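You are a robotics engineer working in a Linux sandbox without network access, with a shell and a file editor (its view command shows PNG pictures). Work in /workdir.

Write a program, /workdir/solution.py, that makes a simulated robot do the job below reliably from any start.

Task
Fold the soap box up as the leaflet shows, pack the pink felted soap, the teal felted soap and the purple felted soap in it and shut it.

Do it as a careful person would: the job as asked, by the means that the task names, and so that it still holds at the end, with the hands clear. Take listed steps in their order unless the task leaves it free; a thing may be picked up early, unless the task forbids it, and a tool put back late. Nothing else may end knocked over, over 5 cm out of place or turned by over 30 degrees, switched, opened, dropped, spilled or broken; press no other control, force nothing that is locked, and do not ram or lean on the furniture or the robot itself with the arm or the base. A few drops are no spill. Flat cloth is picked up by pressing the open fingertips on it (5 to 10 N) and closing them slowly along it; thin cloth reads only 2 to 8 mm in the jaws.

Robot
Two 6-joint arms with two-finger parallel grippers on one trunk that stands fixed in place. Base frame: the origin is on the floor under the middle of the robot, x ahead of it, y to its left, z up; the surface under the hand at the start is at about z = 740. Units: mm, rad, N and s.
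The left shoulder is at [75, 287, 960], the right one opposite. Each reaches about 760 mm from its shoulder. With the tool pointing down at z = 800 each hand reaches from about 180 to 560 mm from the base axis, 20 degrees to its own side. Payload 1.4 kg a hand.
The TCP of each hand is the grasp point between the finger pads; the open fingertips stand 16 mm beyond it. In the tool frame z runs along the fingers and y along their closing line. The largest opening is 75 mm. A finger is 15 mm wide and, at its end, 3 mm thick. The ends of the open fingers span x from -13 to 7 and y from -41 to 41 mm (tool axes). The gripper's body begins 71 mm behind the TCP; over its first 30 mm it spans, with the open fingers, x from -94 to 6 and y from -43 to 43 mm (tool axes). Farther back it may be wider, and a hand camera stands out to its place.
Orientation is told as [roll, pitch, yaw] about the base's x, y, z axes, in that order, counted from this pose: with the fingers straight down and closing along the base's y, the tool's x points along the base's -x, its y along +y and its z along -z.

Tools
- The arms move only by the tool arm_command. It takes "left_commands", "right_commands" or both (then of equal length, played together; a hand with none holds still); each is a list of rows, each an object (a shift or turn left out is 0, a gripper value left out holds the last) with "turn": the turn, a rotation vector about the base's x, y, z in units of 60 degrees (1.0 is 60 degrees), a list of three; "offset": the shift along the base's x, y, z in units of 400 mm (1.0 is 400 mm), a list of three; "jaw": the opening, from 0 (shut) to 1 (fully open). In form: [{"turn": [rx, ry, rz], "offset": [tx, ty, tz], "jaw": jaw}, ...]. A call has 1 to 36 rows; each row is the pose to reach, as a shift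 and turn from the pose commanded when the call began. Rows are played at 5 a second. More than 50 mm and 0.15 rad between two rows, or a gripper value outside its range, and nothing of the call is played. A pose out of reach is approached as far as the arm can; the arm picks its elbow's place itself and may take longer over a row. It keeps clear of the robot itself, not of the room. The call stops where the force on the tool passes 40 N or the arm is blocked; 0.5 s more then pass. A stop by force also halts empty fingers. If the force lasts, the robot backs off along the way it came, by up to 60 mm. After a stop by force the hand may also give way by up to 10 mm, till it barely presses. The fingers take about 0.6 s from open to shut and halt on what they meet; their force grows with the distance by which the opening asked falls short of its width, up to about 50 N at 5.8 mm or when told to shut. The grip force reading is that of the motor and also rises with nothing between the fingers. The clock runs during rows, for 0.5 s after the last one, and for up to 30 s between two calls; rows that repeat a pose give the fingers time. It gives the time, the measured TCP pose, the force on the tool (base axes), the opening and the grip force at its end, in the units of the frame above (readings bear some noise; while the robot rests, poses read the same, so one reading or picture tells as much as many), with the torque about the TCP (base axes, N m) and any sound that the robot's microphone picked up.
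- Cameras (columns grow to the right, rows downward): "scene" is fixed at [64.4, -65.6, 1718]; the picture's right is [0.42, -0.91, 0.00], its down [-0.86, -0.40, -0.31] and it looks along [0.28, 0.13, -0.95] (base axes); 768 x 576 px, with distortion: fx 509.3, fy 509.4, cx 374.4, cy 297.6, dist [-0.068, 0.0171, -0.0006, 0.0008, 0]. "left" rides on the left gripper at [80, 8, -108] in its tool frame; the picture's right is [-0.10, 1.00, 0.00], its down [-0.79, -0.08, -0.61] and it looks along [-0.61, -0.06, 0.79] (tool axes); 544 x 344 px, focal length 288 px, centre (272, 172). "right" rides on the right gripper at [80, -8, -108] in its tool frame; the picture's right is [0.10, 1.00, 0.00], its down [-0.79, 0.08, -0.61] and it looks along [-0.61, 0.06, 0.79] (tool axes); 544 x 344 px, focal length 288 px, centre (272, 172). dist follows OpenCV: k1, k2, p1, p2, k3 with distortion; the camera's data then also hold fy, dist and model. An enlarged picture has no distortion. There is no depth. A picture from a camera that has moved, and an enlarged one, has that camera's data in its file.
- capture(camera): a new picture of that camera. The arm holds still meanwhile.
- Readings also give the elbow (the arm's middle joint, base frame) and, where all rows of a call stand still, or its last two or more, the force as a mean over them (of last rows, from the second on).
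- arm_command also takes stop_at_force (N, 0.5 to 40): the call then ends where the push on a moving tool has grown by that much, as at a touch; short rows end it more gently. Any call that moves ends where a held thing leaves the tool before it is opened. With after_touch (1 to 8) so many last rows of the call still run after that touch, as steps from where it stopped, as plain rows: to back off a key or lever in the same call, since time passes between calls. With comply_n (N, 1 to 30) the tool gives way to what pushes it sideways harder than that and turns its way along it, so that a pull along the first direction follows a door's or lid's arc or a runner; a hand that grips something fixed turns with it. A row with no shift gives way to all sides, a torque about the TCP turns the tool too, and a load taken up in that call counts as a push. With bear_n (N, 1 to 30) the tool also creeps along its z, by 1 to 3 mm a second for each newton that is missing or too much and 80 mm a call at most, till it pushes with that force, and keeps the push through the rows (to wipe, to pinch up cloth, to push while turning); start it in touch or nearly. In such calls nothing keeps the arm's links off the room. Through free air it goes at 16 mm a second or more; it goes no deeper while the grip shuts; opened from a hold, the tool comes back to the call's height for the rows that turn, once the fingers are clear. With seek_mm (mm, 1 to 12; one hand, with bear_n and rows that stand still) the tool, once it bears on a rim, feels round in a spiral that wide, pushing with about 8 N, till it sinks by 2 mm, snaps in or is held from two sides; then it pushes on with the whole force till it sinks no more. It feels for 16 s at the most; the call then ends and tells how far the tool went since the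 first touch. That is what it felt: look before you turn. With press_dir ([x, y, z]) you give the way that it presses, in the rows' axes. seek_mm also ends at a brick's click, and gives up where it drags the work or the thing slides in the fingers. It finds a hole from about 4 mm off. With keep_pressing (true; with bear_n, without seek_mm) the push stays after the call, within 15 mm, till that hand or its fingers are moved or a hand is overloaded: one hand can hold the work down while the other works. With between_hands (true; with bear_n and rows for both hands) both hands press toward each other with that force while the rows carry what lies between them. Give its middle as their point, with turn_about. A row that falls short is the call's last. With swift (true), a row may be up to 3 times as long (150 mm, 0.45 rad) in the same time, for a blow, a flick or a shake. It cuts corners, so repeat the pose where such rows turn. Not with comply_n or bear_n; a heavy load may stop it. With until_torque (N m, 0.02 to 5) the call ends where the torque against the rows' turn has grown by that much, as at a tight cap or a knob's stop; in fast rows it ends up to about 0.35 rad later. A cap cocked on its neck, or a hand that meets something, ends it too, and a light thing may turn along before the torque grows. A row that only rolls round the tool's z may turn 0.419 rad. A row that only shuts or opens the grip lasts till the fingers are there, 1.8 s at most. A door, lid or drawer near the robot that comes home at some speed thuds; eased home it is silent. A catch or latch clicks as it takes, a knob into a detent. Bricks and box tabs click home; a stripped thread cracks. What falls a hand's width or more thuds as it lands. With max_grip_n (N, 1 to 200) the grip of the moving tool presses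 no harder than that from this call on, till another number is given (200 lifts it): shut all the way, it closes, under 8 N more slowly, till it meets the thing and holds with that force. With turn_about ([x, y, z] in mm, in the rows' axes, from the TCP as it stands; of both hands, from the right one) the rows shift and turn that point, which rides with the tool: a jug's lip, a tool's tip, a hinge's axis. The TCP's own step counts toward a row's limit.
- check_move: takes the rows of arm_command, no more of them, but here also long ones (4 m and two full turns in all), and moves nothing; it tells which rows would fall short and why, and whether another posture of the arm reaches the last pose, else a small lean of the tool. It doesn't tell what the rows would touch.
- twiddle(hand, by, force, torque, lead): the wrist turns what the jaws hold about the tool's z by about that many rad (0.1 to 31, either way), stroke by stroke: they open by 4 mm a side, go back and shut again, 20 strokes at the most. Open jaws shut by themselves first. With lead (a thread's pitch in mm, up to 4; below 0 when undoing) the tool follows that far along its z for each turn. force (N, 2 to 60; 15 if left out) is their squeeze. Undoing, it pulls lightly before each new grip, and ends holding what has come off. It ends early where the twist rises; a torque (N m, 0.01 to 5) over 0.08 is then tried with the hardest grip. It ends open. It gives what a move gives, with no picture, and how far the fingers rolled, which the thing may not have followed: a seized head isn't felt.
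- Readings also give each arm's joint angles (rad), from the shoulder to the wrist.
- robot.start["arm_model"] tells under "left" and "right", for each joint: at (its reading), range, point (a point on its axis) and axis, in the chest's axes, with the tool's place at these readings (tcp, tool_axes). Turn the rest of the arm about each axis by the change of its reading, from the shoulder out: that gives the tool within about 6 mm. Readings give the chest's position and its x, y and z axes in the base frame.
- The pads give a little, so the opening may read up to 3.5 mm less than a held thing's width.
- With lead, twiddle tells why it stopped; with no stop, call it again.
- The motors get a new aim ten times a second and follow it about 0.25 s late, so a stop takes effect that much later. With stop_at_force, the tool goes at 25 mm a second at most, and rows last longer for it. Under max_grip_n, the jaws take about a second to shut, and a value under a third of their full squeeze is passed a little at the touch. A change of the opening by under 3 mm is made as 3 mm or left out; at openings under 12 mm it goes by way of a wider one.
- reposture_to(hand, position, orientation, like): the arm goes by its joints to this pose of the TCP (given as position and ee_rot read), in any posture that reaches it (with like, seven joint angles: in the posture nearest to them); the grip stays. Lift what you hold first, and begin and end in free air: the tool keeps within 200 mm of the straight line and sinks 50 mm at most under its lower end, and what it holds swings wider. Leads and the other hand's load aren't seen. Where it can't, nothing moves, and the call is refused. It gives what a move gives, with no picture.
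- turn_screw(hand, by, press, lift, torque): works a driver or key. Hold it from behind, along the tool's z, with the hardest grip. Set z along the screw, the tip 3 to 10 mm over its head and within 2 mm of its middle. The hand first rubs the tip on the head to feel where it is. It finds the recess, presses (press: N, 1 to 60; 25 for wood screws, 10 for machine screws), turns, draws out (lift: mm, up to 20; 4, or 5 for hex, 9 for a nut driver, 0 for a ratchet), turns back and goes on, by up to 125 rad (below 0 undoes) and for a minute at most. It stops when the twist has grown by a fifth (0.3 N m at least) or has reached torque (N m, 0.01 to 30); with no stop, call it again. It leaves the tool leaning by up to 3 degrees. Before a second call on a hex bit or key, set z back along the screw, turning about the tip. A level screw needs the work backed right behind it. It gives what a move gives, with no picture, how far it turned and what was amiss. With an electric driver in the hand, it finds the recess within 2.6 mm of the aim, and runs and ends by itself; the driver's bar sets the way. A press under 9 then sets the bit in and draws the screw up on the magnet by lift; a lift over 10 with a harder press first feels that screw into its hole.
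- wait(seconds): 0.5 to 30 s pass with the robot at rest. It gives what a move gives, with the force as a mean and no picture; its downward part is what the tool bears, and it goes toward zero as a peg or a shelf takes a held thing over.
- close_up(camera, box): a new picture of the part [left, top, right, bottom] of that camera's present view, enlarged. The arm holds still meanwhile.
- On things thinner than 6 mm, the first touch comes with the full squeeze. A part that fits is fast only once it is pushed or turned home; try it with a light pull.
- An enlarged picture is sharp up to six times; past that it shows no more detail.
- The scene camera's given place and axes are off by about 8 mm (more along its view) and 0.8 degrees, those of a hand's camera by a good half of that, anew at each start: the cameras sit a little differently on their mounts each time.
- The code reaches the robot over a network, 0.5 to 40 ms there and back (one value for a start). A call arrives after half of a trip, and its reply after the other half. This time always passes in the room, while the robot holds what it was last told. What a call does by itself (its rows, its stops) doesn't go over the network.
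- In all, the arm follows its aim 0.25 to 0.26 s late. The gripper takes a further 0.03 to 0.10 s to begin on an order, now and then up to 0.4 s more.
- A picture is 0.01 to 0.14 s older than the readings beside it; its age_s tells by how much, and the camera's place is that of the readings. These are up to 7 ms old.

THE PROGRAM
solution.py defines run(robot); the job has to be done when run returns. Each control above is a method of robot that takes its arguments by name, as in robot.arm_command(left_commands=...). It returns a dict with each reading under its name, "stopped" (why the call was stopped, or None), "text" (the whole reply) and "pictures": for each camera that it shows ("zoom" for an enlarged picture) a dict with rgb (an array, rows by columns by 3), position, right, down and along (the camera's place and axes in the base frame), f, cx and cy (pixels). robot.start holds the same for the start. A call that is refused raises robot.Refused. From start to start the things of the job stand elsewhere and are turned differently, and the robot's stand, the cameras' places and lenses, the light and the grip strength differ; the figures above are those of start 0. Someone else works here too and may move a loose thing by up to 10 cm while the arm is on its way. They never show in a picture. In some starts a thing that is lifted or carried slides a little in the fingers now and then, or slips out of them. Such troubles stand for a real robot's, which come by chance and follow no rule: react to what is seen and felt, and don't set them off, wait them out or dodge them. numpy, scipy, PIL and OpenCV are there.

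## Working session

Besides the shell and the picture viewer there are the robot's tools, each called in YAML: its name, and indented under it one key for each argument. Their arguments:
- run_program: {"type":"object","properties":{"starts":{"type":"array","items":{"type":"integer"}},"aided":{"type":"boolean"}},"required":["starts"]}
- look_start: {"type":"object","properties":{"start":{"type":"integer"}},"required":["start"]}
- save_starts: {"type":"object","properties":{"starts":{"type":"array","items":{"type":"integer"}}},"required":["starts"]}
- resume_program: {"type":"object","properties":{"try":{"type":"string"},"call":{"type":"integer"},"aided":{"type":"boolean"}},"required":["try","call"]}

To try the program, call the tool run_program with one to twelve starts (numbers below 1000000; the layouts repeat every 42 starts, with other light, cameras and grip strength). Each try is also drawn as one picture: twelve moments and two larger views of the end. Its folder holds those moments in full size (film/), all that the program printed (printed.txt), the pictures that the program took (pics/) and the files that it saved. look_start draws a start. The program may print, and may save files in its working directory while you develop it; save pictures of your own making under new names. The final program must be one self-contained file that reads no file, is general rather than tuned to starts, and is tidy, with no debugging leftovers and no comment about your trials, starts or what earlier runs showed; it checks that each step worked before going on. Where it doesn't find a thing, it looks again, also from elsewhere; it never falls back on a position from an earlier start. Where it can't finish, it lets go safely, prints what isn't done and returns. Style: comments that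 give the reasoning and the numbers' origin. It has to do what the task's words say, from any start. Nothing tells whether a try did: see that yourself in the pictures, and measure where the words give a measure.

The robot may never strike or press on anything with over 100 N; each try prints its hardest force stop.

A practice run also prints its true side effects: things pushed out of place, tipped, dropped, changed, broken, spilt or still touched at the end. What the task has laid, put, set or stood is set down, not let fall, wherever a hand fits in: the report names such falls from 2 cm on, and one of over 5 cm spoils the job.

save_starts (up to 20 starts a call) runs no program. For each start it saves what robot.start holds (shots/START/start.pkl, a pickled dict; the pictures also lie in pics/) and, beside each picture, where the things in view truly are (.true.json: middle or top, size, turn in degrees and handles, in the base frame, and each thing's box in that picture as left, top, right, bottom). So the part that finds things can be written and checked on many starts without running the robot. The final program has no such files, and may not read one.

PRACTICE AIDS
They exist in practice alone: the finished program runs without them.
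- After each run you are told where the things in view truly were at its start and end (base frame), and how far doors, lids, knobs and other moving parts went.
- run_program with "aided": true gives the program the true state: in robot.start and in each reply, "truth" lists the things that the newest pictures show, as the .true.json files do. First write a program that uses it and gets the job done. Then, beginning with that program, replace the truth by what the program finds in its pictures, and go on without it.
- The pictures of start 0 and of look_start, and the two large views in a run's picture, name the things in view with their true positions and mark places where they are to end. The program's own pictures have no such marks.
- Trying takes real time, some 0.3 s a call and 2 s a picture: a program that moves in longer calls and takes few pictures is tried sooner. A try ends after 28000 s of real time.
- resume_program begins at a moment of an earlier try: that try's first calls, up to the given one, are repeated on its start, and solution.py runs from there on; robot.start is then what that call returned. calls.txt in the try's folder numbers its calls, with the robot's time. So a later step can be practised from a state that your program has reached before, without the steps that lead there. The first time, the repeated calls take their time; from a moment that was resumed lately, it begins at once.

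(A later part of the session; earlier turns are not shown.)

```bash
cd /workdir && cat src/c_move.py
```

```text
# ---------------------------------------------------------------- moving

# N m per radian by which a joint falls short of its command, and the degrees that friction eats.
STIFFNESS = vec(76, 76, 76, 9, 9, 9)
FRICTION = np.radians([0.25, 0.6, 0.5, 0.3, 0.25, 0.25])
TIP = 16.0
ANSWER = 0.7
OTHER = dict(zip(HANDS, HANDS[::-1]))
PARKED = {h: inverse(h, vec(200, -480 * SIDE[h], 1000), turn(EZ, -60 * SIDE[h]) @ DOWN) for h in HANDS}


def beads(a, b, radius, count):
    return [[*(vec(*a) + (vec(*b) - a) * f), radius] for f in np.linspace(0, 1, count)]


def arm_spheres(hand, q, opening=75):
    """Spheres (x, y, z, radius) that fill an arm; the last eight are the fingers."""
    y = opening / 2
    tool = beads([-20, 0, -115], [80, -8 * SIDE[hand], -108], 10, 6)
    tool += [[90, -8 * SIDE[hand], -120, 22], [-80, 0, -110, 20]]
    for x in (-12, -44, -78):
        tool += beads([x, -28, -82], [x, 28, -82], 21, 3) + beads([x, -y - 10, -62], [x, y + 10, -62], 19, 2)
    for k in (-1, 1):
        tool += [[-3, k * (y + 1), 8, 8], [-5, k * (y + 3), -10, 11], [-8, k * (y + 6), -32, 15],
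                 [-32, k * (y + 6), -35, 16]]
    shapes = [beads([0, 0, 0], [0, 0, 264], 42, 6),
              beads([0, 0, 0], [50, 0, 60], 48, 2) + beads([60, 0, 60], [215, 0, 60], 36, 5),
              beads([0, 0, 0], [35, 0, 0], 44, 2) + beads([62, 0, -40], [80, 0, -76], 42, 2),
              beads([0, 0, 0], [0, 0, -60], 38, 3), tool]
    return np.vstack([np.c_[np.array(s)[:, :3] @ R.T + p, np.array(s)[:, 3]]
                      for s, (p, R) in zip(shapes, links(hand, q)[1:])])


def body_room(spheres):
    """Distance of wrist and hand from where the controller stops them before the robot's own body."""
    s = spheres[13:]
    return (s[:, 0] - s[:, 3] - np.where(s[:, 2] - s[:, 3] < 880, 160, 135)).min()


def gap(a, b):
    """Least distance between two sets of spheres."""
    return (np.linalg.norm(a[:, None, :3] - b[None, :, :3], axis=2) - a[:, None, 3] - b[None, :, 3]).min()


def panel_grid(name):
    corners = np.array(PANELS[name][3], float)
    axes = [np.linspace(lo + 0.5, hi - 0.5, int((hi - lo) / 14) + 2) for lo, hi in zip(corners.min(0), corners.max(0))]
    grid = np.array(list(itertools.product(*axes)))
    grid = np.vstack([grid[inside(corners, grid)], corners])
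    return np.c_[grid, np.full(len(grid), CARD / 2)]


PANEL_GRIDS = {name: panel_grid(name) for name in NAMES}


def card_points(box, names=NAMES):
    placed = box.placed()
    return np.vstack([PANEL_GRIDS[n] @ placed[n][0].T + placed[n][1] for n in names])


def card_spheres(box, names=NAMES):
    """The raised parts of the card, as small spheres."""
    x = card_points(box, names)
    x = x[x[:, 2] > TABLE + 6]
    return np.c_[x, np.full(len(x), 2.0)]


class Pose:
    """The tool point `at` lies at x, with tool axes R, and pushes with `force`; all in the base frame."""

    def __init__(self, x, R, at=(0, 0, TIP), force=(0, 0, 0)):
        self.x, self.R, self.at, self.force = vec(*x), R, vec(*at), vec(*force)

    def shifted(self, by, force=(0, 0, 0)):
        return Pose(self.x + by, self.R, self.at, force)

    def pushing(self, force):
        return Pose(self.x, self.R, self.at, force)

    def toward(self, other, f):
        start = self.x + self.R @ (other.at - self.at)
        return Pose(start + (other.x - start) * f, rot(rotvec(other.R @ self.R.T) * f) @ self.R, other.at,
                    self.force + (other.force - self.force) * f)

    def joints(self, hand):
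        return inverse(hand, self.x - self.R @ self.at, self.R)

    def command(self, hand):
        """The joints are springs: aiming past the pose by torque over stiffness gives the force."""
        q = self.joints(hand)
        if q is None:
            raise GiveUp("a pose is out of reach")
        return q + jacobian(hand, q, self.x)[:3].T @ self.force / 1000 / STIFFNESS


class Rig:
    """The robot, moved in true places: the belief's joint offsets are taken out of every command."""

    def __init__(self, robot):
        self.robot, self.reading, self.belief = robot, robot.start, Belief()
        self.fixtures, self.holder = np.array([[2000.0, 0, 0, 1]]), None
        self.scene = View(robot.start["pictures"]["scene"], "scene")
        self.jaw = {h: self.opening(h) for h in HANDS}
        self.sent, self.asked, self.lead, self.goal = {}, {}, {}, {}
        self.resume(PARKED)

    def resume(self, joints=None):
        """Rows count from the last command, which a stop replaces: an absolute move makes it known again."""
        for h in HANDS:
            q = self.read_joints(h) if joints is None else joints[h]
            p, R = self.sent[h] = forward(h, q)
            self.reading = self.robot.reposture_to(
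                hand=h, position=p.tolist(), orientation=Rotation.from_matrix(R @ DOWN).as_euler("xyz").tolist(),
                like=np.insert(q, 2, 0).tolist())
            self.asked[h], self.lead[h] = q, np.zeros(6)
            self.goal[h] = Pose(*forward(h, self.aimed(h)), at=(0, 0, 0))
        self.holder = None

    def read_joints(self, hand):
        return np.array(self.reading[hand + "_joint angles"])[[0, 1, 3, 4, 5, 6]]

    def aimed(self, hand):
        return self.asked[hand] + self.belief.offsets(hand)

    def flex(self, hand):
        """Under load the links give by a further 8 % of what the motors give, which no reading shows."""
        return 0.08 * (self.read_joints(hand) - self.asked[hand])

    def joints(self, hand):
        return self.read_joints(hand) + self.belief.offsets(hand) + self.flex(hand)

    def pose(self, hand, at=(0, 0, TIP)):
        p, R = forward(hand, self.joints(hand))
        return Pose(p + R @ at, R, at)

    def opening(self, hand):
        return self.reading[hand + "_gripper_width"]

    def look(self, camera):
        picture = self.robot.capture(camera=camera)["pictures"][camera]
        return View(picture, camera, self.read_joints(camera), self.flex(camera))

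    def overview(self, points=None):
        """The scene camera's picture, enlarged round these points (else round the card)."""
        if points is None:
            points = card_points(self.belief.box)
        self.scene.correct(self.belief.state)
        px = self.scene.project(points)
        box = np.clip([px.min(0) - 18, px.max(0) + 18], 0, self.scene.tan.shape[::-1]).astype(int)
        return View(self.robot.close_up(camera="scene", box=box.ravel().tolist())["pictures"]["zoom"], "scene")

    def play(self, paths, jaws=None, **options):
        """Plays rows of true joint angles; False if they were stopped."""
        rows = []
        for i in range(max(map(len, paths.values()))):
            # Rows of 38 mm and 0.11 rad at the most, so that with the lead they stay in 50 mm and 0.15 rad.
            count = 1
            for h, path in paths.items():
                fine = [forward(h, q) for q in np.linspace(self.aimed(h), path[i], 5)]
                count = max(count, *(int(4 * max(np.linalg.norm(p1 - p0) / 38, np.linalg.norm(rotvec(R1 @ R0.T)) / 0.11)) + 1
                                     for (p0, R0), (p1, R1) in zip(fine, fine[1:])))
            for left in range(count, 0, -1):
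                rows.append({h: (*self.command(h, self.aimed(h) + (path[i] - self.aimed(h)) / left),
                                 {"jaw": jaws[h][i] / 75} if jaws and h in jaws else {}) for h, path in paths.items()})
        for i in range(0, len(rows), 36):
            call = {}
            for h in paths:
                p0, R0 = self.sent[h]
                call[h + "_commands"] = [
                    {"offset": ((p - p0) / 400).tolist(), "turn": (rotvec(R @ R0.T) / (np.pi / 3)).tolist()} | jaw
                    for p, R, jaw in (row[h] for row in rows[i:i + 36])]
                self.sent[h] = rows[i:i + 36][-1][h][:2]
            self.reading = self.robot.arm_command(**call, **options)
            if "out of reach" in self.reading["text"]:
                raise GiveUp("a row fell short")
            if self.reading["stopped"]:
                self.resume()
                return False
        return True

    def command(self, hand, q):
        """The tool pose to ask for. A joint stays behind by its friction, so the command leads by that much."""
        lead = self.lead[hand]
        self.lead[hand] = lead + np.clip(2 * (q - self.aimed(hand)), np.minimum(-FRICTION - lead, 0),
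                                         np.maximum(FRICTION - lead, 0))
        self.asked[hand] = q - self.belief.offsets(hand)
        return forward(hand, self.asked[hand] + self.lead[hand])

    def follow(self, hand, steps, jaws=None, **options):
        """Plays one row for each pose and opening.

        If the other hand holds the card down, it answers every level push with the opposite one.
        """
        paths = {hand: [step.command(hand) for step in steps]}
        if self.holder == OTHER[hand]:
            hold = self.goal[self.holder]
            paths[self.holder] = [hold.pushing(hold.force - step.force * [1, 1, 0] * ANSWER).command(self.holder)
                                  for step in steps]
        self.goal[hand] = steps[-1]
        if jaws is not None:
            self.jaw[hand] = jaws[-1]
        return self.play(paths, None if jaws is None else {hand: np.clip(jaws, 0, 75)}, **options)

    def move(self, hand, *poses, speed=12, rate=4, jaw=None, **options):
        """Straight moves through the poses, at most `speed` mm and `rate` degrees a row."""
        steps = []
        for start, pose in zip((self.goal[hand], *poses), poses):
            (p0, R0), (p1, R1) = forward(hand, start.command(hand)), forward(hand, pose.command(hand))
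            turned = np.degrees(np.linalg.norm(rotvec(R1 @ R0.T)))
            count = int(max(np.linalg.norm(p1 - p0) / speed, turned / rate)) + 1
            steps += [start.toward(pose, (k + 1) / count) for k in range(count)]
        jaws = None if jaw is None else np.linspace(self.jaw[hand], jaw, len(steps) + 1)[1:]
        return self.follow(hand, steps, jaws, **options)

    def grip(self, hand, opening, force=200, rows=3):
        """Works the fingers alone: such a call isn't stopped when the card turns between them."""
        self.jaw[hand] = opening
        self.reading = self.robot.arm_command(**{hand + "_commands": [{"jaw": opening / 75}] * rows}, max_grip_n=force)
        if self.reading["stopped"]:
            self.resume()
        return self.opening(hand)

    def settle(self, hand, within=0.8):
        """In free air: adds to the command what the joints have fallen short by."""
        goal = self.goal[hand]
        for _ in range(4):
            if np.linalg.norm(self.pose(hand, goal.at).x - goal.x) < within:
                return
            short = self.aimed(hand) - self.joints(hand)
            self.lead[hand] = np.clip(self.lead[hand] + short, -3 * FRICTION, 3 * FRICTION)
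            self.play({hand: [self.aimed(hand)]})

    def clearance(self, hand, q, obstacles, opening=75):
        """Distance of an arm from the table, the robot's trunk and the obstacles."""
        s = arm_spheres(hand, q, opening)
        low = s[13:][s[13:, 2] - s[13:, 3] < 900]
        trunk = (low[:, 0] - low[:, 3]).min() - 130 if len(low) else 100
        return min((s[:, 2] - s[:, 3]).min() - TABLE, trunk, gap(s, obstacles))

    def obstacles(self, hand, names=NAMES):
        other = OTHER[hand]
        arm = arm_spheres(other, self.joints(other), self.opening(other)) + [0, 0, 0, 12]
        return np.vstack([self.fixtures, card_spheres(self.belief.box, names), arm])

    def travel(self, hand, target):
        """Goes by the joints to a pose or joint angles, round whatever is in the way."""
        start = self.joints(hand)
        end = target.joints(hand) if isinstance(target, Pose) else target
        if joint_room(end) < 0:
            raise GiveUp("a pose is out of reach")
        obstacles = self.obstacles(hand)
        opening = max(self.opening(hand), 30)
        ends = [self.clearance(hand, q, obstacles, opening) for q in (start, end)]

        def free(a, b):
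            for q in np.linspace(a, b, int(abs(b - a).max() / 0.05) + 2)[1:-1]:
                # 20 mm of room, less only close to an end that has less.
                need = min(20, *(room - 3 + 50 * abs(q - e).max() for room, e in zip(ends, (start, end))))
                if self.clearance(hand, q, obstacles, opening) < need:
                    return False
            return True

        def raised(q, by):
            p, R = forward(hand, q)
            return inverse(hand, p + by, R)

        def routes():
            yield []
            for height in (40, 90, 150):
                yield [raised(start, EZ * height), raised(end, EZ * height)]
            dice = np.random.default_rng(0)
            for k in range(300):
                up = [raised(q, EZ * dice.uniform(10, 120) - forward(hand, q)[1][:, 2] * dice.uniform(0, 60))
                      for q in (start, end)]
                middle = PARKED[hand] if k % 8 == 0 else (start + end) / 2 + dice.normal(0, 0.35, 6) - [0, 0.3, 0, 0, 0, 0]
                yield [up[0], middle, up[1]]

        for route in routes():
            stops = [start, *route, end]
            if min(map(joint_room, stops[1:])) >= 0 and all(map(free, stops, stops[1:])):
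                break
        else:
            raise GiveUp("no free way for the " + hand + " arm")
        self.goal[hand] = target if isinstance(target, Pose) else Pose(*forward(hand, end), at=(0, 0, 0))
        if not self.play({hand: [*route, end, end]}):
            raise GiveUp("the " + hand + " arm met something on its way")
```

```bash
cd /workdir && cat f1.py f2.py dev.py
```

```text
import sys,time;sys.path.insert(0,'/workdir')
from dev import *
def choose(rig,name,alongs,keys,leans=(0,20,-20)):
    box=rig.belief.box;ob=np.vstack([rig.fixtures,card_spheres(box,[n for n in NAMES if name not in lineage(n)])]);best=(-1e9,)
    for h,al,fl,le in itertools.product(HANDS,alongs,(1,-1),leans):
        c=Hinge(name,al,fl,le);e=ease(h,keys(c,box)+[c.pose(box,30,110,-3,75)],ob)[0]
        sc=min(e,20)-abs(le)/4-abs(al-alongs[0])/15+e/100+(fl>0)
        if sc>best[0]: best=(sc,h,c,e)
    log('choose',name,best[1],best[2].origin,best[2].flip,best[2].lean,best[3]);return best[1:3]
def hover(rig,h,c,rng={},tag=''):
    rig.travel(h,c.pose(rig.belief.box,30,110,-3,75));rig.grip(h,75,rows=1) if rig.opening(h)<70 else 0;see(rig,['scene',h],rng,tag)
def leave(rig,h,c,w):
    rig.grip(h,w,rows=3);p=rig.pose(h);rig.move(h,p,speed=15);rig.move(h,p.shifted(-p.R[:,2]*30+EZ*25))
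def prise(rig,h,c,F=16,L=2,r=35):
    B=rig.belief.box;e=c.width*cos(B.angles[c.name]);w=e+17
    rig.move(h,c.pose(B,10,9,-3,w),speed=10,jaw=w,max_grip_n=200);rig.settle(h)
    rig.move(h,c.pose(B,10,1.5,-3,w,0,.15),c.pose(B,10,1.5,-3,w,4,.15),speed=4)
    w=e+5;rig.grip(h,w,rows=2);log(' near',tips(rig,h,c));rig.move(h,c.pose(B,4,1.5,-3,w,4,.15),c.pose(B,4,1.5,-3,w,F,.15,L),speed=5);log(' pressed',tips(rig,h,c))
    w=e-1;rig.grip(h,w,rows=3);log(' clamp',w,tips(rig,h,c))
    ok=rig.move(h,c.pose(B,2,1.5,r,w+3,F,0,L),rate=2,speed=8);log(' rolled',tips(rig,h,c))
    if ok: rig.robot.wait(seconds=3);rig.move(h,c.pose(B,2,1.5,r-15,w+3,F/3),c.pose(B,2,3,r-15,w+3),rate=5)
    leave(rig,h,c,w+14)
def pinch(rig,h,c,r=32):
    B=rig.belief.box;w=c.width*cos(B.angles[c.name])+18
    rig.move(h,c.pose(B,10,9,-5,w),speed=10,jaw=w,max_grip_n=200);rig.settle(h)
    rig.move(h,c.pose(B,9,3,-5,w,2),speed=4)
    rig.grip(h,0,rows=5);log(' pinch',tips(rig,h,c))
    ok=rig.opening(h)<8;z=np.clip(tips(rig,h,c)[1],4,40)
    arc=lambda t,f:c.pose(B,z*sin(t)+1.4*cos(t),z*cos(t),t,2.5,f)
    if ok: ok=rig.move(h,*[arc(t,2.5) for t in np.linspace(0,r,4)],speed=8);log(' over',tips(rig,h,c));rig.robot.wait(seconds=4)
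    if ok: rig.move(h,arc(r/2,2),arc(0,1),rate=6)
    leave(rig,h,c,56)
def squeeze(rig,h,c,goal,r=32,F=16,L=4):
    B=rig.belief.box;a0=B.angles[c.name];W=c.width;X=min(W+8,65-W*cos(a0));log(' X',X)
    rig.move(h,c.pose(B,X,W+15,4,75),speed=15,jaw=75,max_grip_n=200);rig.move(h,c.pose(B,X,9,4,75),speed=10);rig.settle(h)
    rig.move(h,c.pose(B,X,1.5,4,75),c.pose(B,X,1.5,4,75,4),c.pose(B,X,1.5,4,75,F),speed=4);log(' pressed',tips(rig,h,c))
    ok=rig.move(h,c.pose(B,X,1.5,r,75,F,0,L),rate=3);log(' rolled',tips(rig,h,c))
    g=180-goal;w=75
    for k in range(5):
        s0,z0,s,z=tips(rig,h,c)[:4];th=180-np.degrees(np.arctan2(z-z0+1.35,s)-1.35/np.hypot(s,z));log('  at',w,th,tips(rig,h,c))
        if not ok or th>goal-2: break
        end=max(min(s0*sin(g)/sin(g+r)-2,w-3.1),w-25)
        if end<10: break
        ws=np.linspace(w,end,int((w-end)/3.05)+1);w=end
        ok=rig.follow(h,[c.pose(B,X,1.5,r,x+2,F,0,L) for x in np.r_[ws[1:],end,end]],np.r_[ws[0],ws[1:],end])
    if ok:
        rig.robot.wait(seconds=7);truth(rig,'',h)
        ws=np.linspace(w,75,9)[1:];rig.follow(h,[c.pose(B,X,1.5,r,w,F/2) for w in ws],ws);rig.move(h,c.pose(B,X,3,15,75))
    leave(rig,h,c,75)
def fold(rig,name,alongs,goal=87):
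    last=None;extra=0
    for k in range(10):
        a0=rig.belief.box.angles[name]
        if a0>goal-4: return
        if a0<25: op,keys=prise,lambda c,b:[c.pose(b,10,1,-3,64,16,.15,2),c.pose(b,2,1,35,50,16,0,2)]
        elif a0<55: op,keys=pinch,lambda c,b:[c.pose(b,10,2,-3,64,10),c.pose(b,3,6,30,0)]
        else: op,keys=lambda *a:squeeze(*a,148),lambda c,b:[c.pose(b,48,2,4,75,14),c.pose(b,48,2,32,75,14)]
        h,c=choose(rig,name,alongs,keys)
        if (h,c.flip,c.lean,*c.origin)!=last: rig.travel(OTHER[h],PARKED[OTHER[h]]);hover(rig,h,c)
        last=(h,c.flip,c.lean,*c.origin)
        op(rig,h,c);hover(rig,h,c,{name:(0,120)},'after')
def ear(rig,name,lo,hi):
    goal=(lo+hi)/2/.6;angs=lambda a,b:np.linspace(a,b,int(abs(b-a)/5)+2)
    for k in range(4):
        box=rig.belief.box;a0=box.angles[name]
        if a0>lo: return
        ob=np.vstack([rig.fixtures,card_spheres(box)]);best=(-1e9,)
        for h,fl,le in itertools.product(HANDS,(1,-1),(10,15,20,25)):
            c=Corner(name,fl,le);ps=[c.pose(box,a,1.5,16)[0] for a in(-12,60,20,100,120,goal)]+[c.pose(box,-12,110)[0]]
            good=(ps[1].R[:,0]@box.R@c.way(150))>0
            e=ease(h,ps,ob)[0];sc=min(e,12)+4*good-abs(le-(15 if good else 25))/4+e/100
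            if sc>best[0]: best=(sc,h,c,e,good)
        _,h,c,e,good=best;log('choose',name,h,c.flip,c.lean,e,good,'top', c.pose(box,60)[0].R[:,2]@box.R@c.way(150))
        rig.travel(OTHER[h],PARKED[OTHER[h]]);s=a0-14
        rig.travel(h,c.pose(box,s,110)[0]);rig.grip(h,75,rows=1);see(rig,['scene',h]);B=rig.belief.box
        P,w=c.pose(B,s,55);rig.move(h,P,speed=20,jaw=w);rig.move(h,c.pose(B,s,9)[0]);rig.settle(h)
        rig.move(h,c.pose(B,s)[0],c.pose(B,s,1.5,4)[0],c.pose(B,s,1.5,16)[0],speed=4)
        def go(a,b,F):
            ps,ws=zip(*[c.pose(B,x,1.5,F) for x in angs(a,b)]);ok=rig.follow(h,ps+ps[-1:],ws[:1]+ws);P,w=c.pose(B,b,1.5,F);p=rig.pose(h,P.at)
            log('  swept',b,(p.x-P.x)@B.R,np.degrees(rotvec(p.R@P.R.T)),w,rig.opening(h));return ok
        ok=go(s,60,16);truth(rig,'',h);ok=ok and go(60,goal,16)
        if ok: rig.robot.wait(seconds=7);truth(rig,'',h);ok=go(goal,.6*goal-15,12)
        p=rig.pose(h);rig.move(h,p,p.shifted(-p.R[:,2]*65),speed=15);rig.grip(h,75,rows=1)
        rig.travel(h,c.pose(B,60,120)[0]);see(rig,['scene',h],{name:(0,120)},'after');goal+=10
import sys;sys.path.insert(0,'/workdir')
from f1 import *
def tip_pose(c,box,s,z,roll,w,k,fs=0,fz=0):
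    "fingertip k (-1 inner, 1 outer) at s inward, z up"
    R=box.R@turn(c.axis,roll)@turn(c.out,c.lean)@aim(-EZ,c.out*c.flip)
    return Pose(box.world(c.origin-c.out*s+EZ*z),R,vec(-7*np.sign(round(R[2,0],1)),k*c.flip*w/2,TIP),EZ*fz-box.R@c.out*fs)
def pressers(box,spots,tilts,aways):
    for spot,tilt,away,az in itertools.product(spots,tilts,aways,range(0,360,30)):
        R=box.R@aim(-EZ*cos(tilt)-vec(cos(away),sin(away),0)*sin(tilt),vec(cos(az),sin(az),0))
        yield Pose(box.world([*spot,1.5]),R,vec(-7*np.sign(round(R[2,0],1)),0,TIP),-EZ*18)
def team(rig,h,options,holds):
    "options: list of (thing, poses, opening)"
    box=rig.belief.box;card=card_spheres(box);ob=np.vstack([rig.fixtures,card]);g=OTHER[h];H=[];W=[]
    for P in holds:
        e,s=ease(g,[P,P.shifted(EZ*50)],ob,0)
        if e>0: H.append((min(e,gap(s,card)+3),P,s))
    for o,ps,w in options:
        e,s=ease(h,ps,rig.fixtures,w)
        if e>0: W.append((e,o,s))
    H.sort(key=lambda x:-x[0]);best=max(((min(a[0],b[0],gap(a[2],b[2])-10),a[1],b[1]) for a in W for b in H[:60]),key=lambda x:x[0])
    log('team',len(W),len(H),best[0],best[1].flip,best[1].lean,best[1].origin,box.local(best[2].x),best[2].R[:,2]@box.R,best[2].R[:,0]@box.R);return best[1:]
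def hold(rig,g,P):
    rig.travel(g,P.shifted(EZ*50));rig.grip(g,0,rows=1);rig.move(g,P.shifted(EZ*8));rig.settle(g)
    rig.move(g,P.pushing((0,0,0)),P.pushing(-EZ*4),P,speed=5);rig.holder=g
def unhold(rig,g):
    rig.holder=None;p=rig.pose(g);rig.move(g,p,p.shifted(EZ*25-p.R[:,2]*40),speed=15)
def lift_path(c,B,R,N=5,end=100):
    ps=[]
    for f in np.arange(0,end+.1,2.5):
        over=np.interp(f,[0,30,90],[1.5,1.5,22]);rad=np.interp(f,[0,35,60],[N,N,0]);tan=np.interp(f,[0,10],[0,230/R])
        ps.append(tip_pose(c,B,-R*cos(f)-1.35*sin(f),1.35+R*sin(f)-over,-8,50,1,rad*cos(f)+tan*sin(f),-rad*sin(f)+tan*cos(f)))
    return ps
def where(rig,h,c,k):
    x=rig.belief.box.local(rig.pose(h,(0,k*c.flip*rig.opening(h)/2,TIP)).x)-c.origin;return vec(-x@c.out,x[2],rig.opening(h))
def lift(rig,h,c,R):
    B=rig.belief.box;T=lambda s,z,*f:tip_pose(c,B,s,z,-8,50,1,*f)
    rig.move(h,T(-R-9,30),jaw=50,speed=20);rig.move(h,T(-R-9,7));rig.settle(h)
    rig.move(h,T(-R-9,0),T(-R-9,0,0,-2),T(-R,0,2,-2),T(-R,0,6,-1),speed=3);log(' at edge',where(rig,h,c,1))
    ps=lift_path(c,B,R);ok=rig.follow(h,ps[:13]);log(' 30',where(rig,h,c,1));truth(rig,'','scene')
    ok=ok and rig.follow(h,ps[13:]);log(' up',where(rig,h,c,1));rig.robot.wait(seconds=4);truth(rig,'','scene')
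    if ok: rig.move(h,ps[-8].pushing((0,0,0)),ps[20].pushing((0,0,0)))
    p=rig.pose(h);rig.move(h,p.shifted(EZ*50),speed=20)
def roll_path(c,B):
    A=B.angles;f0,p0=A['front']-12,A['top']+A['inner'];p1=max(p0,25);ps=[];ws=[]
    d=lambda a:vec(-cos(a),sin(a))
    for f,p in [*np.linspace((f0,p0),(90,p1),12),*[(90,p) for p in np.arange(p1+5,180,5)],(90,180)]:
        x=vec(0,1.35)+47*d(f)+7*d(f+p/2)+np.interp(p,[0,90,180],[32,30,34])*d(f+p)+1.35*d(f+p-90)
        x[0]-=np.interp(f+p,[150,190],[3.5,0]);r=np.interp(p,[130,178],[25,0])
        w=max((x[0]+1.35+np.interp(p,[50,100],[12,0]))/cos(r),25 if p<90 else 0)
        F=d(f+p+90)*np.interp(p,[0,60],[3,6]);F[0]=max(F[0],0)+np.interp(p,[60,100,140],[0,1.5,0])
        ps.append(tip_pose(c,B,*x,-r,w,-1,*F));ws.append(w)
    return ps,ws
def roll(rig,h,c):
    B=rig.belief.box;ps,ws=roll_path(c,B);P=ps[0].pushing((0,0,0))
    rig.travel(h,P.shifted(EZ*40));rig.move(h,P,jaw=ws[0]);n=len(ps)
    for a,b in((0,12),(12,n-19),(n-19,n-11),(n-11,n-5),(n-5,n)):
        ok=rig.follow(h,ps[a:b],ws[a:b]);log(' roll',b-n,where(rig,h,c,-1),(B.local(ps[b-1].x)-c.origin)[1:],ws[b-1]);truth(rig,'',h)
        if not ok: break
    if ok: rig.grip(h,3);log(' shut',where(rig,h,c,-1),rig.reading[h+'_gripper_force']);truth(rig,'',h)
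    rig.grip(h,30);p=rig.pose(h);rig.move(h,p,p.shifted(EZ*70),speed=20)
def front(rig):
    box=rig.belief.box;opts=[]
    for fl,le in itertools.product((1,-1),(0,)):
        c=Hinge('front',0,fl,le);opts.append((c,lift_path(c,box,98.5)[::10]+roll_path(c,box.changed({'front':55}))[0][::6],50))
    rig.travel('left',PARKED['left'])
    c,P=team(rig,'right',opts,pressers(box,[(0,35),(-30,35),(30,35)],(30,45),(60,90,120)))
    rig.travel('right',tip_pose(c,box,-100,120,-8,50,1));see(rig,['scene','right']);B=rig.belief.box
    hold(rig,'left',Pose(B.world(box.local(P.x)),B.R@box.R.T@P.R,P.at,P.force))
    lift(rig,'right',c,98.5);see(rig,['scene','right'],tag='lifted');keep(rig,'lifted')
    roll(rig,'right',c);unhold(rig,'left');see(rig,['scene','right'],tag='rolled');keep(rig,'rolled')
from core import *
import core,pickle
np.set_printoptions(precision=1,suppress=True,linewidth=200)
from card import NAMES as _N
TN={'soap box '+v:k.replace('F',' front ear').replace('B',' back ear').replace('W',' wing') for k,v in _N.items()}
LOG=None
def log(*a):
    global LOG
    if LOG is None: LOG=open('log.txt','w')
    print(*[round(x,1) if isinstance(x,float) else x for x in a],file=LOG,flush=True)
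class Spy:
    """logs odd texts, counts calls, keeps truth"""
    def __init__(s,r,n=0): s._r=r;s.n=n;s.start=r.start;s.T={};s.Refused=r.Refused;s.note(r.start)
    def note(s,d):
        s.new={t['name']:t for t in d.get('truth',[])};s.T.update(s.new)
    def __getattr__(s,k):
        def f(**kw):
            d=getattr(s._r,k)(**kw);s.n+=1
            if k in('capture','close_up'): s.note(d)
            else:
                x=[l[:260] for l in d['text'].split('\n') if not l.startswith(('left_','right_','chest','t:','stops so far','left joints allow','right joints allow'))]
                if x and k=='arm_command': log('  TEXT',s.n,x)
            return d
        return f
short=lambda k:''.join(w[0] for w in k.split()).upper() if ' ' in k else k
def truth(rig,tag='',cam='scene'):
    if cam: v=rig.overview() if cam=='scene' else rig.look(cam)
    T=rig.robot.T;b=T.get('soap box',{})
    a={TN[k]:t['now'] for k,t in T.items() if k in TN}
    log(rig.robot.n,tag,b.get('centre'),b.get('yaw'),b.get('tilt'),' '.join(f'{short(k)}={a[k]}' for k in NAMES if abs(a.get(k,0))>.9))
    return a
def keep(rig,name):
    d={k:v for k,v in rig.__dict__.items() if k!='robot'};d['reading']={k:v for k,v in rig.reading.items() if k!='pictures'}
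    pickle.dump((d,rig.robot.n),open(name+'.pkl','wb'));log('KEEP',name,'call',rig.robot.n)
def restore(robot,path):
    d,n=pickle.load(open('/workdir/runs/'+path+'.pkl','rb'));rig=Rig.__new__(Rig);rig.holder=None;rig.__dict__.update(d);rig.robot=Spy(robot,n);return rig
def overlay(box,view,name,s=2):
    im=cv2.resize(view.rgb.astype(np.uint8),None,fx=s,fy=s,interpolation=cv2.INTER_CUBIC)
    _,_,px,_,backed=visible_edges(box,view)
    for p,b in zip(px,backed): cv2.circle(im,tuple(int(round(x)) for x in (p+.5)*s-.5),1,(0,80,255) if b else (255,0,0),-1)
    cv2.imwrite(name+'.jpg',im[...,::-1])
def boot(robot,dx=290):
    rig=Rig(Spy(robot));T=rig.robot.T['soap box'];rig.belief.put(Box(T['centre'][:2],T['yaw']))
    rig.fixtures=np.array([[T['centre'][0]+dx,y,z,20] for y in range(-100,500,30) for z in range(750,1050,30)],float)
    return rig
def calibrate(rig,h,n=3):
    box=rig.belief.box;rng=np.random.default_rng(2);ob=rig.obstacles(h);C=[]
    for i in range(600):
        el=rng.uniform(0,40);az=rng.uniform(0,360);ro=rng.uniform(0,360)
        R=aim([sin(el)*cos(az),sin(el)*sin(az),-cos(el)],vec(cos(ro),sin(ro),0));a=R@[-.61,0,.79]
        if a[2]>-.75: continue
        P=Pose(box.world([0,0,0])-a*300,R,at=(80,0,-108));q=P.joints(h)
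        if joint_room(q)>.15 and rig.clearance(h,q,ob)>40: C.append((q,P))
    C.sort(key=lambda c:c[0][5]*SIDE[h]);C=[C[int(f*(len(C)-1))] for f in np.linspace(.03,.97,n)]
    for i,(q,P) in enumerate(C):
        rig.travel(h,P);v=rig.look(h)
        if i==0: rig.belief.learn_mount(v,finger_tips(v))
        rig.belief=rig.belief.fitted([v],reaches=(24,16,10,6,4,3,3));log(h,np.round(agreement(rig.belief.box,[v])),np.degrees(rig.belief.offsets(h)),rig.belief.box.xy)
_sv=[0];CHEAT=[True]
def see(rig,cams,ranges={},tag='',**kw):
    vs=[rig.overview() if c=='scene' else rig.look(c) for c in cams];pri=rig.belief;_sv[0]+=1
    T={TN[k]:t['now'] for k,t in rig.robot.T.items() if k in TN}
    pickle.dump(([pack(v) for v in vs],pri,ranges,T,rig.robot.T.get('soap box'),{h:(rig.joints(h),rig.opening(h)) for h in HANDS}),open(f'v{_sv[0]:02d}.pkl','wb'))
    if CHEAT[0]:
        pri=pri.copy();pri.angles.update(T);ranges={k:v for k,v in ranges.items() if k not in T}
    rig.belief=pri.followed(vs,ranges,**kw)
    for v in vs: overlay(rig.belief.box,v,f'o{_sv[0]:02d}{v.camera[0]}_{tag}')
    truth(rig,tag,None);log('   seen',rig.belief.box.xy,rig.belief.box.yaw,{k:round(float(rig.belief.angles[k]),1) for k in ranges},np.round(agreement(rig.belief.box,vs)))
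def pack(v):
    d={k:x for k,x in v.__dict__.items() if k not in('tan','light')};d['rgb']=cv2.imencode('.png',v.rgb.astype(np.uint8))[1];return d

def calib(rig):
    v=rig.overview();rig.belief=rig.belief.followed([v],{},30,4);log('scene',v.tan.shape,v.focal,np.round(agreement(rig.belief.box,[v])),rig.belief.state[27:])
    for h in HANDS: calibrate(rig,h);rig.travel(h,PARKED[h])
def leaflet25(rig):
    rig.fixtures=np.array([[*(vec(620,511,740)+(vec(661,99,740)-vec(620,511,740))*a+vec(64,6,295)*b),8] for a in np.linspace(0,1,22) for b in np.linspace(0,1,16)])
def tips(rig,h,c):
    w=rig.opening(h);o=[]
    for k in(-1,1):
        x=rig.belief.box.local(rig.pose(h,(0,k*c.flip*w/2,TIP)).x)-c.origin;o+=[-x@c.out,x[2]]
    return np.array(o+[w,rig.reading[h+'_gripper_force']])
def parts(hand,pose,ob=None,w=50):
    q=pose.joints(hand)
    if q is None or joint_room(q)<-1: return None
    l=pose.command(hand);s=arm_spheres(hand,q,w)
    return np.degrees(q).round().astype(int).tolist(),round(float(joint_room(q)),2),round(float(joint_room(l)),2),round(body_room(arm_spheres(hand,l,w))),round((s[:-8,2]-s[:-8,3]).min()-TABLE),None if ob is None else round(gap(s[:-8],ob))
def offline(path):
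    global LOG
    import sys;LOG=sys.stdout;return restore(type('R',(),{'start':{},'Refused':0}),path)
```

```bash
cd /workdir && cat src/b_see.py; cat logs.sh mont.py build.py; ls start0/pics
```

```text
# ---------------------------------------------------------------- seeing the card

def edge_samples(step=3.0):
    """Points along the panels' borders: panel, place, outward normal and, on a crease, its name."""
    rows = []
    for name, outline in [(n, PANELS[n][3]) for n in NAMES] + [("base", s) for s in SLOTS]:
        corners = np.array(outline, float)
        for a, b in zip(corners, np.roll(corners, -1, 0)):
            length = np.linalg.norm(b - a)
            along = (b - a) / length
            normal = vec(along[1], -along[0])
            for s in np.arange(2, length - 1.9, step):
                x = a + along * s
                met = [n for n in NAMES if outline not in SLOTS and inside(PANELS[n][3], (x + normal * 0.4)[None])[0]]
                crease = 0 if not met else NAMES.index(name if PANELS[name][0] == met[0] else met[0])
                rows.append([NAMES.index(name), *x, *normal, crease])
    rows = np.array(rows)
    return rows[:, 0].astype(int), rows[:, 1:3], rows[:, 3:5], rows[:, 5].astype(int)


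EDGE_PANEL, EDGE_AT, EDGE_OUT, EDGE_CREASE = edge_samples()
MOVES_WITH = {n: np.array([n in lineage(m) for m in NAMES]) for n in NAMES[1:]}


# The unknowns: the box's x, y and yaw; for each arm six joint offsets and its camera's shift and
# turn on the mount; the same shift and turn for the scene camera.
ERRORS = {"left": slice(3, 15), "right": slice(15, 27), "scene": slice(27, 33)}
UNKNOWNS = 33


class View:
    """A picture and its camera: "scene", or a hand's with the joint readings q."""

    def __init__(self, picture, camera, q=None, flex=0):
        self.camera, self.q = camera, None if q is None else q + flex
        self.rgb = np.asarray(picture["rgb"], np.float32)
        self.focal = vec(picture["f"], picture.get("fy", picture["f"]))
        self.centre = vec(picture["cx"], picture["cy"])
        self.dist = picture.get("dist")
        u, _, vt = np.linalg.svd(np.array([picture["right"], picture["down"], picture["along"]], float).T)
        self.p, self.R = vec(*picture["position"]), u @ vt
        p, R = (np.zeros(3), np.eye(3)) if q is None else forward(camera, q)
        self.mount = R.T @ (self.p - p), R.T @ self.R
        smooth = gaussian_filter(self.rgb, (0.7, 0.7, 0))
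        # Red less green is above zero on card and below on the table, in light and in shade.
        self.tan = smooth[..., 0] - smooth[..., 1]
        self.light = smooth[..., 0] + smooth[..., 1] + 8

    def correct(self, state, jitter=np.zeros(6)):
        """Puts the camera where the known errors have it; returns how it moves with each of them."""
        errors = state[ERRORS[self.camera]]
        p, R = (np.zeros(3), np.eye(3)) if self.q is None else forward(self.camera, self.q + errors[:6])
        self.p = p + R @ (self.mount[0] + errors[-6:-3]) + jitter[:3]
        self.R = rot(jitter[3:]) @ R @ rot(errors[-3:]) @ self.mount[1]
        on_mount = np.kron(np.eye(2), R)
        return on_mount if self.q is None else np.c_[jacobian(self.camera, self.q, self.p), on_mount]

    def project(self, x):
        c = (x - self.p) @ self.R
        n = c[..., :2] / np.maximum(c[..., 2:], 10)
        if self.dist is not None:
            k1, k2, p1, p2, k3 = self.dist
            a, b = n[..., 0], n[..., 1]
            r = np.minimum(a * a + b * b, 1.5)
            gain = 1 + k1 * r + k2 * r * r + k3 * r ** 3
            n = np.stack([a * gain + 2 * p1 * a * b + p2 * (r + 2 * a * a),
                          b * gain + p1 * (r + 2 * b * b) + 2 * p2 * a * b], -1)
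        return self.centre + self.focal * n

    def sample(self, image, px):
        return map_coordinates(image, [px[..., 1], px[..., 0]], order=1, cval=np.nan)


def visible_edges(box, view, only=None):
    """The card's contour in a view: panel, place, pixel, outward normal and whether card lies behind."""
    placed = box.placed()
    eye = view.p
    R = np.array([placed[n][0] for n in NAMES])[EDGE_PANEL]
    t = np.array([placed[n][1] for n in NAMES])[EDGE_PANEL]
    face = R[:, :, 2]
    x = np.einsum("nij,nj->ni", R[:, :, :2], EDGE_AT) + face * CARD / 2 + t
    out = np.einsum("nij,nj->ni", R[:, :, :2], EDGE_OUT)
    # A crease only makes a contour once it is well folded.
    fold = vec(90, *(box.angles[n] for n in NAMES[1:]))[EDGE_CREASE]
    keep = (fold > 40) & (True if only is None else only[EDGE_PANEL])
    panel, x, out, face, cut = EDGE_PANEL[keep], x[keep], out[keep], face[keep], EDGE_CREASE[keep] == 0
    # Of the two corners of a cut, the contour is the one that stands out as seen from the camera.
    facing = np.sign(((eye - x) * face).sum(1))
    open_cut = ((eye - x) * out).sum(1) > 0
    x = x + face * (facing * np.where(open_cut, -0.6, 1) * CARD / 2)[:, None]
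    px = view.project(x)
    along = np.cross(face, out)
    tangent = view.project(x + along) - px
    normal = tangent[:, ::-1] * [1, -1] / (np.linalg.norm(tangent, axis=1)[:, None] + 1e-9)
    outward = ((view.project(x + out) - px) * normal).sum(1)
    normal *= np.sign(outward)[:, None]
    # Follow the ray just outside the contour: card before it hides it, card behind it backs it.
    aside = np.cross(along, x - eye)
    aside *= (np.sign((aside * out).sum(1)) / np.linalg.norm(aside, axis=1))[:, None]
    ray = x + aside * np.where(cut, 1.2, 2.5)[:, None] - eye
    reach = np.linalg.norm(ray, axis=1)
    hidden, backed = np.zeros((2, len(x)), bool)
    for i, name in enumerate(NAMES):
        Rn, tn = placed[name]
        e, d = (eye - tn) @ Rn, ray @ Rn
        s = (CARD / 2 - e[2]) / (d[:, 2] + 1e-9)
        hit = e[:2] + d[:, :2] * s[:, None]
        met = inside(PANELS[name][3], hit) & (s > 0) & (panel != i)
        if name == "base":
            met &= ~inside(SLOTS[0], hit) & ~inside(SLOTS[1], hit)
        hidden |= met & ((s - 1) * reach < 4)
        backed |= met
    h, w = view.tan.shape
    ok = ~hidden & (px > 3).all(1) & (px < [w - 4, h - 4]).all(1) & ((x - eye) @ view.R[:, 2] > 40)
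    return panel[ok], x[ok], px[ok], normal[ok], backed[ok]


def edge_strength(view, px, normal, backed, reach):
    """How much like the card's contour the picture is, in half pixels along each normal (0 to 1)."""
    offsets = np.arange(-reach - 2, reach + 2.01, 0.5)
    line = px[:, None] + normal[:, None] * offsets[:, None]
    tan, light = view.sample(view.tan, line), view.sample(view.light, line)
    hue = tan / light
    own, other = hue[:, :-8], hue[:, 8:]
    on_table = (tan[:, 2:-6] - tan[:, 6:-2]) / light[:, :-8] / 0.10 * (own > 0.03) * (other < -0.025)
    on_card = abs(np.log(light[:, 2:-6] / light[:, 6:-2])) / 0.25 * (own > 0.04) * (other > 0.04)
    return offsets[4:-4], np.nan_to_num(np.where(backed[:, None], on_card, on_table))


def match_edges(box, view, reach, only=None):
    """Contour points and how far outward (px) the picture has them."""
    panel, x, px, normal, backed = visible_edges(box, view, only)
    offsets, strength = edge_strength(view, px, normal, backed, reach)
    rows = np.arange(len(px))
    k = (strength * (1 - 0.4 * abs(offsets) / reach))[:, 1:-1].argmax(1) + 1
    a, b, c = strength[rows, k - 1], strength[rows, k], strength[rows, k + 1]
    shift = offsets[k] + 0.5 * np.clip((a - c) / (2 * np.minimum(a - 2 * b + c, -1e-6)), -1, 1)
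    ok = b > 0.3
    return panel[ok], x[ok], px[ok], normal[ok], shift[ok], backed[ok]


def agreement(box, views, only=None, reach=1.5):
    """Number of contour points that the pictures bear out, and of those that should show."""
    found = total = 0
    for view in views:
        _, _, px, normal, backed = visible_edges(box, view, only)
        if len(px):
            strength = edge_strength(view, px, normal, backed, reach)[1].max(1)
            found += (np.minimum(strength / 0.6, 1) * np.where(backed, 0.6, 1)).sum()
            total += np.where(backed, 0.6, 1).sum()
    return found, total


def finger_tips(view):
    """Pixels of the two open fingertips: the tops of the dark shapes that rise into the picture."""
    tips = []
    for left, right in ((150, 255), (290, 395)):
        light = view.light[95:215, left:right]
        dark = (light < 0.55 * np.percentile(light, 85)) & (abs(view.tan[95:215, left:right]) < 0.07 * light + 3)
        count, labels = cv2.connectedComponents(cv2.morphologyEx(dark.astype(np.uint8), cv2.MORPH_OPEN, np.ones((3, 3))))
        finger = labels == np.bincount(labels[-1], dark[-1], count)[1:].argmax() + 1 if count > 1 else dark
        rows, columns = np.nonzero(finger)
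        if not len(rows):
            return None
        top = rows <= rows.min() + 2
        column = columns[top].mean()
        # The end is where the brightness is half way from the finger's to the background's.
        down = np.arange(rows.min() - 4, rows.min() + 4.01, 0.1) + 95
        profile = view.sample(view.light, np.c_[down * 0 + column + left, down])
        tips.append([column + left, down[np.argmax(profile < (profile[0] + profile[-1]) / 2)]])
    return np.array(tips)


class Belief:
    """A Kalman filter of the unknowns, and the creases' angles."""

    def __init__(self):
        arm = np.r_[np.radians([1, 1.5, 2, 2.5, 2, 2.5]), 4.5, 3.5, 4.5, np.radians([0.5] * 3)]
        self.state = np.zeros(UNKNOWNS)
        self.cov = np.diag(np.r_[10, 10, 0.05, arm, arm, [9] * 3, np.radians([0.9] * 3)] ** 2)
        self.angles = dict.fromkeys(NAMES[1:], 0.0)

    @property
    def box(self):
        return Box(self.state[:2], np.degrees(self.state[2]), self.angles)

    def put(self, box):
        self.state[:3], self.angles = [*box.xy, np.radians(box.yaw)], dict(box.angles)

    def copy(self):
        other = Belief()
        other.state, other.cov, other.angles = self.state.copy(), self.cov.copy(), dict(self.angles)
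        return other

    def loosen(self, mm, deg):
        """The box may have moved by about this much."""
        self.cov[:3, :3] += np.diag(vec(mm, mm, np.radians(deg)) ** 2)

    def offsets(self, hand):
        return self.state[ERRORS[hand]][:6]

    def learn_mount(self, view, tips):
        """The fingertips' pixels tell how the camera really sits on the hand."""
        part = np.arange(UNKNOWNS)[ERRORS[view.camera]][6:]

        def pixels(state):
            view.correct(state)
            p, R = forward(view.camera, view.q + state[ERRORS[view.camera]][:6])
            return view.project(vec([6, -39, 15.3], [6, 39, 15.3]) @ R.T + p).ravel()

        J = np.zeros((4, UNKNOWNS))
        start = self.state.copy()
        for _ in range(3):
            now = pixels(self.state)
            for i in part:
                J[:, i] = (pixels(self.state + np.eye(UNKNOWNS)[i] * 1e-3) - now) / 1e-3
            gain = self.cov @ J.T @ np.linalg.inv(J @ self.cov @ J.T + np.eye(4) * 0.5 ** 2)
            self.state = start + gain @ (tips.ravel() - now + J @ (self.state - start))
        self.cov -= gain @ J @ self.cov

    def fitted(self, views, folds=None, reaches=(10, 6, 4, 3, 3), jitter=1.0, only=None):
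        """The belief after fitting the card's contour in the views.

        `folds` tells for some creases by how many degrees they may be off. Each view may be off by
        a further `jitter` mm and 0.15 degrees as many times: the play that joint offsets leave.
        """
        folds = folds or {}
        first = UNKNOWNS + len(folds)
        size = first + 6 * len(views)
        prior = np.zeros((size, size))
        prior[:UNKNOWNS, :UNKNOWNS] = np.linalg.inv(self.cov)
        play = np.tile(np.repeat([jitter, np.radians(0.15) * jitter], 3), len(views))
        prior[UNKNOWNS:, UNKNOWNS:] = np.diag(np.r_[np.radians(list(folds.values())), play] ** -2)
        change, new = np.zeros(size), self.copy()
        for reach in reaches:
            box = new.box
            placed = box.placed()
            J, shifts, trust = [], [], []
            for i, view in enumerate(views):
                own = slice(first + 6 * i, first + 6 * i + 6)
                moves = view.correct(new.state, change[own])
                panel, x, px, normal, shift, backed = match_edges(box, view, reach, only)
                g = np.stack([((view.project(x + e) - px) * normal).sum(1) for e in (EX, EY, EZ)], 1)
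                rows = np.zeros((len(x), size))
                rows[:, :2], rows[:, 2] = g[:, :2], np.cross(x - placed["base"][1], g)[:, 2]
                for j, name in enumerate(folds):
                    R, t = placed[name]
                    pivot, axis = R @ [*PANELS[name][1], CARD / 2] + t, R @ [*PANELS[name][2], 0]
                    rows[:, UNKNOWNS + j] = np.cross(x - pivot, g) @ axis * MOVES_WITH[name][panel]
                rows[:, own] = -np.c_[g, np.cross(x - view.p, g)]
                rows[:, ERRORS[view.camera]] = rows[:, own] @ moves
                J.append(rows)
                shifts.append(shift)
                # Neighbouring points err together: each counts as good to 1.5 px, card on card to 3 px.
                trust.append(np.where(backed, 3.0, 1.5) ** -2)
            J, shifts, trust = np.vstack(J), np.concatenate(shifts), np.concatenate(trust)
            step = np.zeros(size)
            for scale in np.geomspace(reach, max(reach / 6, 1), 8):
                weight = trust / (1 + ((shifts - J @ step) / scale) ** 2) ** 2
                information = J.T @ (J * weight[:, None]) + prior
                step = np.linalg.solve(information, J.T @ (weight * shifts) - prior @ change)
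            change += step
            new.state = self.state + change[:UNKNOWNS]
            for name, angle in zip(folds, change[UNKNOWNS:first]):
                new.angles[name] = self.angles[name] + np.degrees(angle)
        for i, view in enumerate(views):
            view.correct(new.state, change[first + 6 * i:first + 6 * i + 6])
        new.cov = np.linalg.inv(information)[:UNKNOWNS, :UNKNOWNS]
        return new

    def shifted_to_fit(self, views, only, mm, deg):
        """The belief with the box at the best of a grid of places, judged by the panels `only`."""
        steps = [np.linspace(-k, k, n) for k, n in ((mm, 25), (mm, 25), (np.radians(deg), 11))]
        grid = np.array(list(itertools.product(*steps)))
        score, box = -2 * ((grid / grid.max(0)) ** 2).sum(1), self.box
        for view in views:
            view.correct(self.state)
            _, x, px, normal, backed = visible_edges(box, view, only)
            if len(x):
                g = np.stack([((view.project(x + e) - px) * normal).sum(1) for e in (EX, EY, EZ)], 1)
                shift = grid @ np.c_[g[:, :2], np.cross(x - box.world([0, 0, 0]), g)[:, 2]].T
                reach = int(min(abs(shift).max(), 70)) + 1
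                strength = maximum_filter1d(np.minimum(edge_strength(view, px, normal, backed, reach)[1], 0.6), 9)
                k = np.clip(np.rint(2 * (shift + reach)).astype(int), 0, 4 * reach)
                score += strength[np.arange(len(x)), k] @ np.where(backed, 0.4, 1)
        new = self.copy()
        new.state[:3] += grid[score.argmax()]
        return new

    def best_angle(self, views, name, low, high):
        """The angle of a crease that the views bear out best."""
        def merit(angle):
            found, total = agreement(self.box.changed({name: angle}), views, MOVES_WITH[name], 2.0)
            return found - 0.3 * total

        for view in views:
            view.correct(self.state)
        return max(np.arange(low, high + 0.1, 3), key=merit)

    def followed(self, views, ranges, mm=20, deg=5):
        """The belief after the box has moved a little and the creases in `ranges` (low, high) have changed."""
        still = ~np.any([MOVES_WITH[name] for name in ranges] + [np.zeros(len(NAMES), bool)], 0)
        new = self.shifted_to_fit(views, still, mm, deg)
        new.loosen(mm / 3, deg / 3)
        if ranges:
            rough = new.fitted(views, reaches=(6, 4, 3), only=still)
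            for name, (low, high) in ranges.items():
                new.angles[name] = rough.angles[name] = rough.best_angle(views, name, low, high)
            new.state[:3] = rough.state[:3]
        return new.fitted(views, dict.fromkeys(ranges, 4), reaches=(6, 4, 3, 3))
#!/bin/bash
# logs.sh N [width] [grep -v pattern]
cd /workdir; for d in $(ls -d runs/* | sort -t/ -k2 -n | tail -${1:-1}); do echo "== $d"; grep -v -E "${3:-^err}" $d/log.txt | sed "s/ the commanded pose is now the measured one//; s/np.float64//g" | cut -c1-${2:-170}; tail -4 $d/printed.txt | cut -c1-200; done
import sys,glob,os,numpy as np,cv2
from PIL import Image
# mont.py pattern [cols] [width] [run]
runs=sorted(glob.glob('/workdir/runs/*'),key=lambda d:int(os.path.basename(d).split('_')[0]))
d=runs[-1] if len(sys.argv)<5 else [r for r in runs if os.path.basename(r).startswith(sys.argv[4])][0]
f=[]
for p in sys.argv[1].split(','): f+=sorted(glob.glob(d+'/'+p))
cols=int(sys.argv[2]) if len(sys.argv)>2 else 3;w=int(sys.argv[3]) if len(sys.argv)>3 else 500
I=[]
for x in f:
    a=np.array(Image.open(x).convert('RGB'));a=cv2.resize(a,(w,int(w*a.shape[0]/a.shape[1])),interpolation=cv2.INTER_AREA)
    cv2.putText(a,os.path.basename(x)[:-4],(4,14),0,.5,(255,255,0),1);I.append(a)
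h=max(a.shape[0] for a in I);I=[np.pad(a,((0,h-a.shape[0]),(0,0),(0,0))) for a in I]
while len(I)%cols:I.append(I[0]*0)
Image.fromarray(np.vstack([np.hstack(I[i:i+cols]) for i in range(0,len(I),cols)])).save('/workdir/tmp/a.png');print(len(f))
import glob
src=''.join(open(f).read() for f in sorted(glob.glob('/workdir/src/[a-z]_*.py')))
open('/workdir/core.py','w').write(src)
000_left.json
000_left.png
000_right.json
000_right.png
000_scene.json
000_scene.png
```

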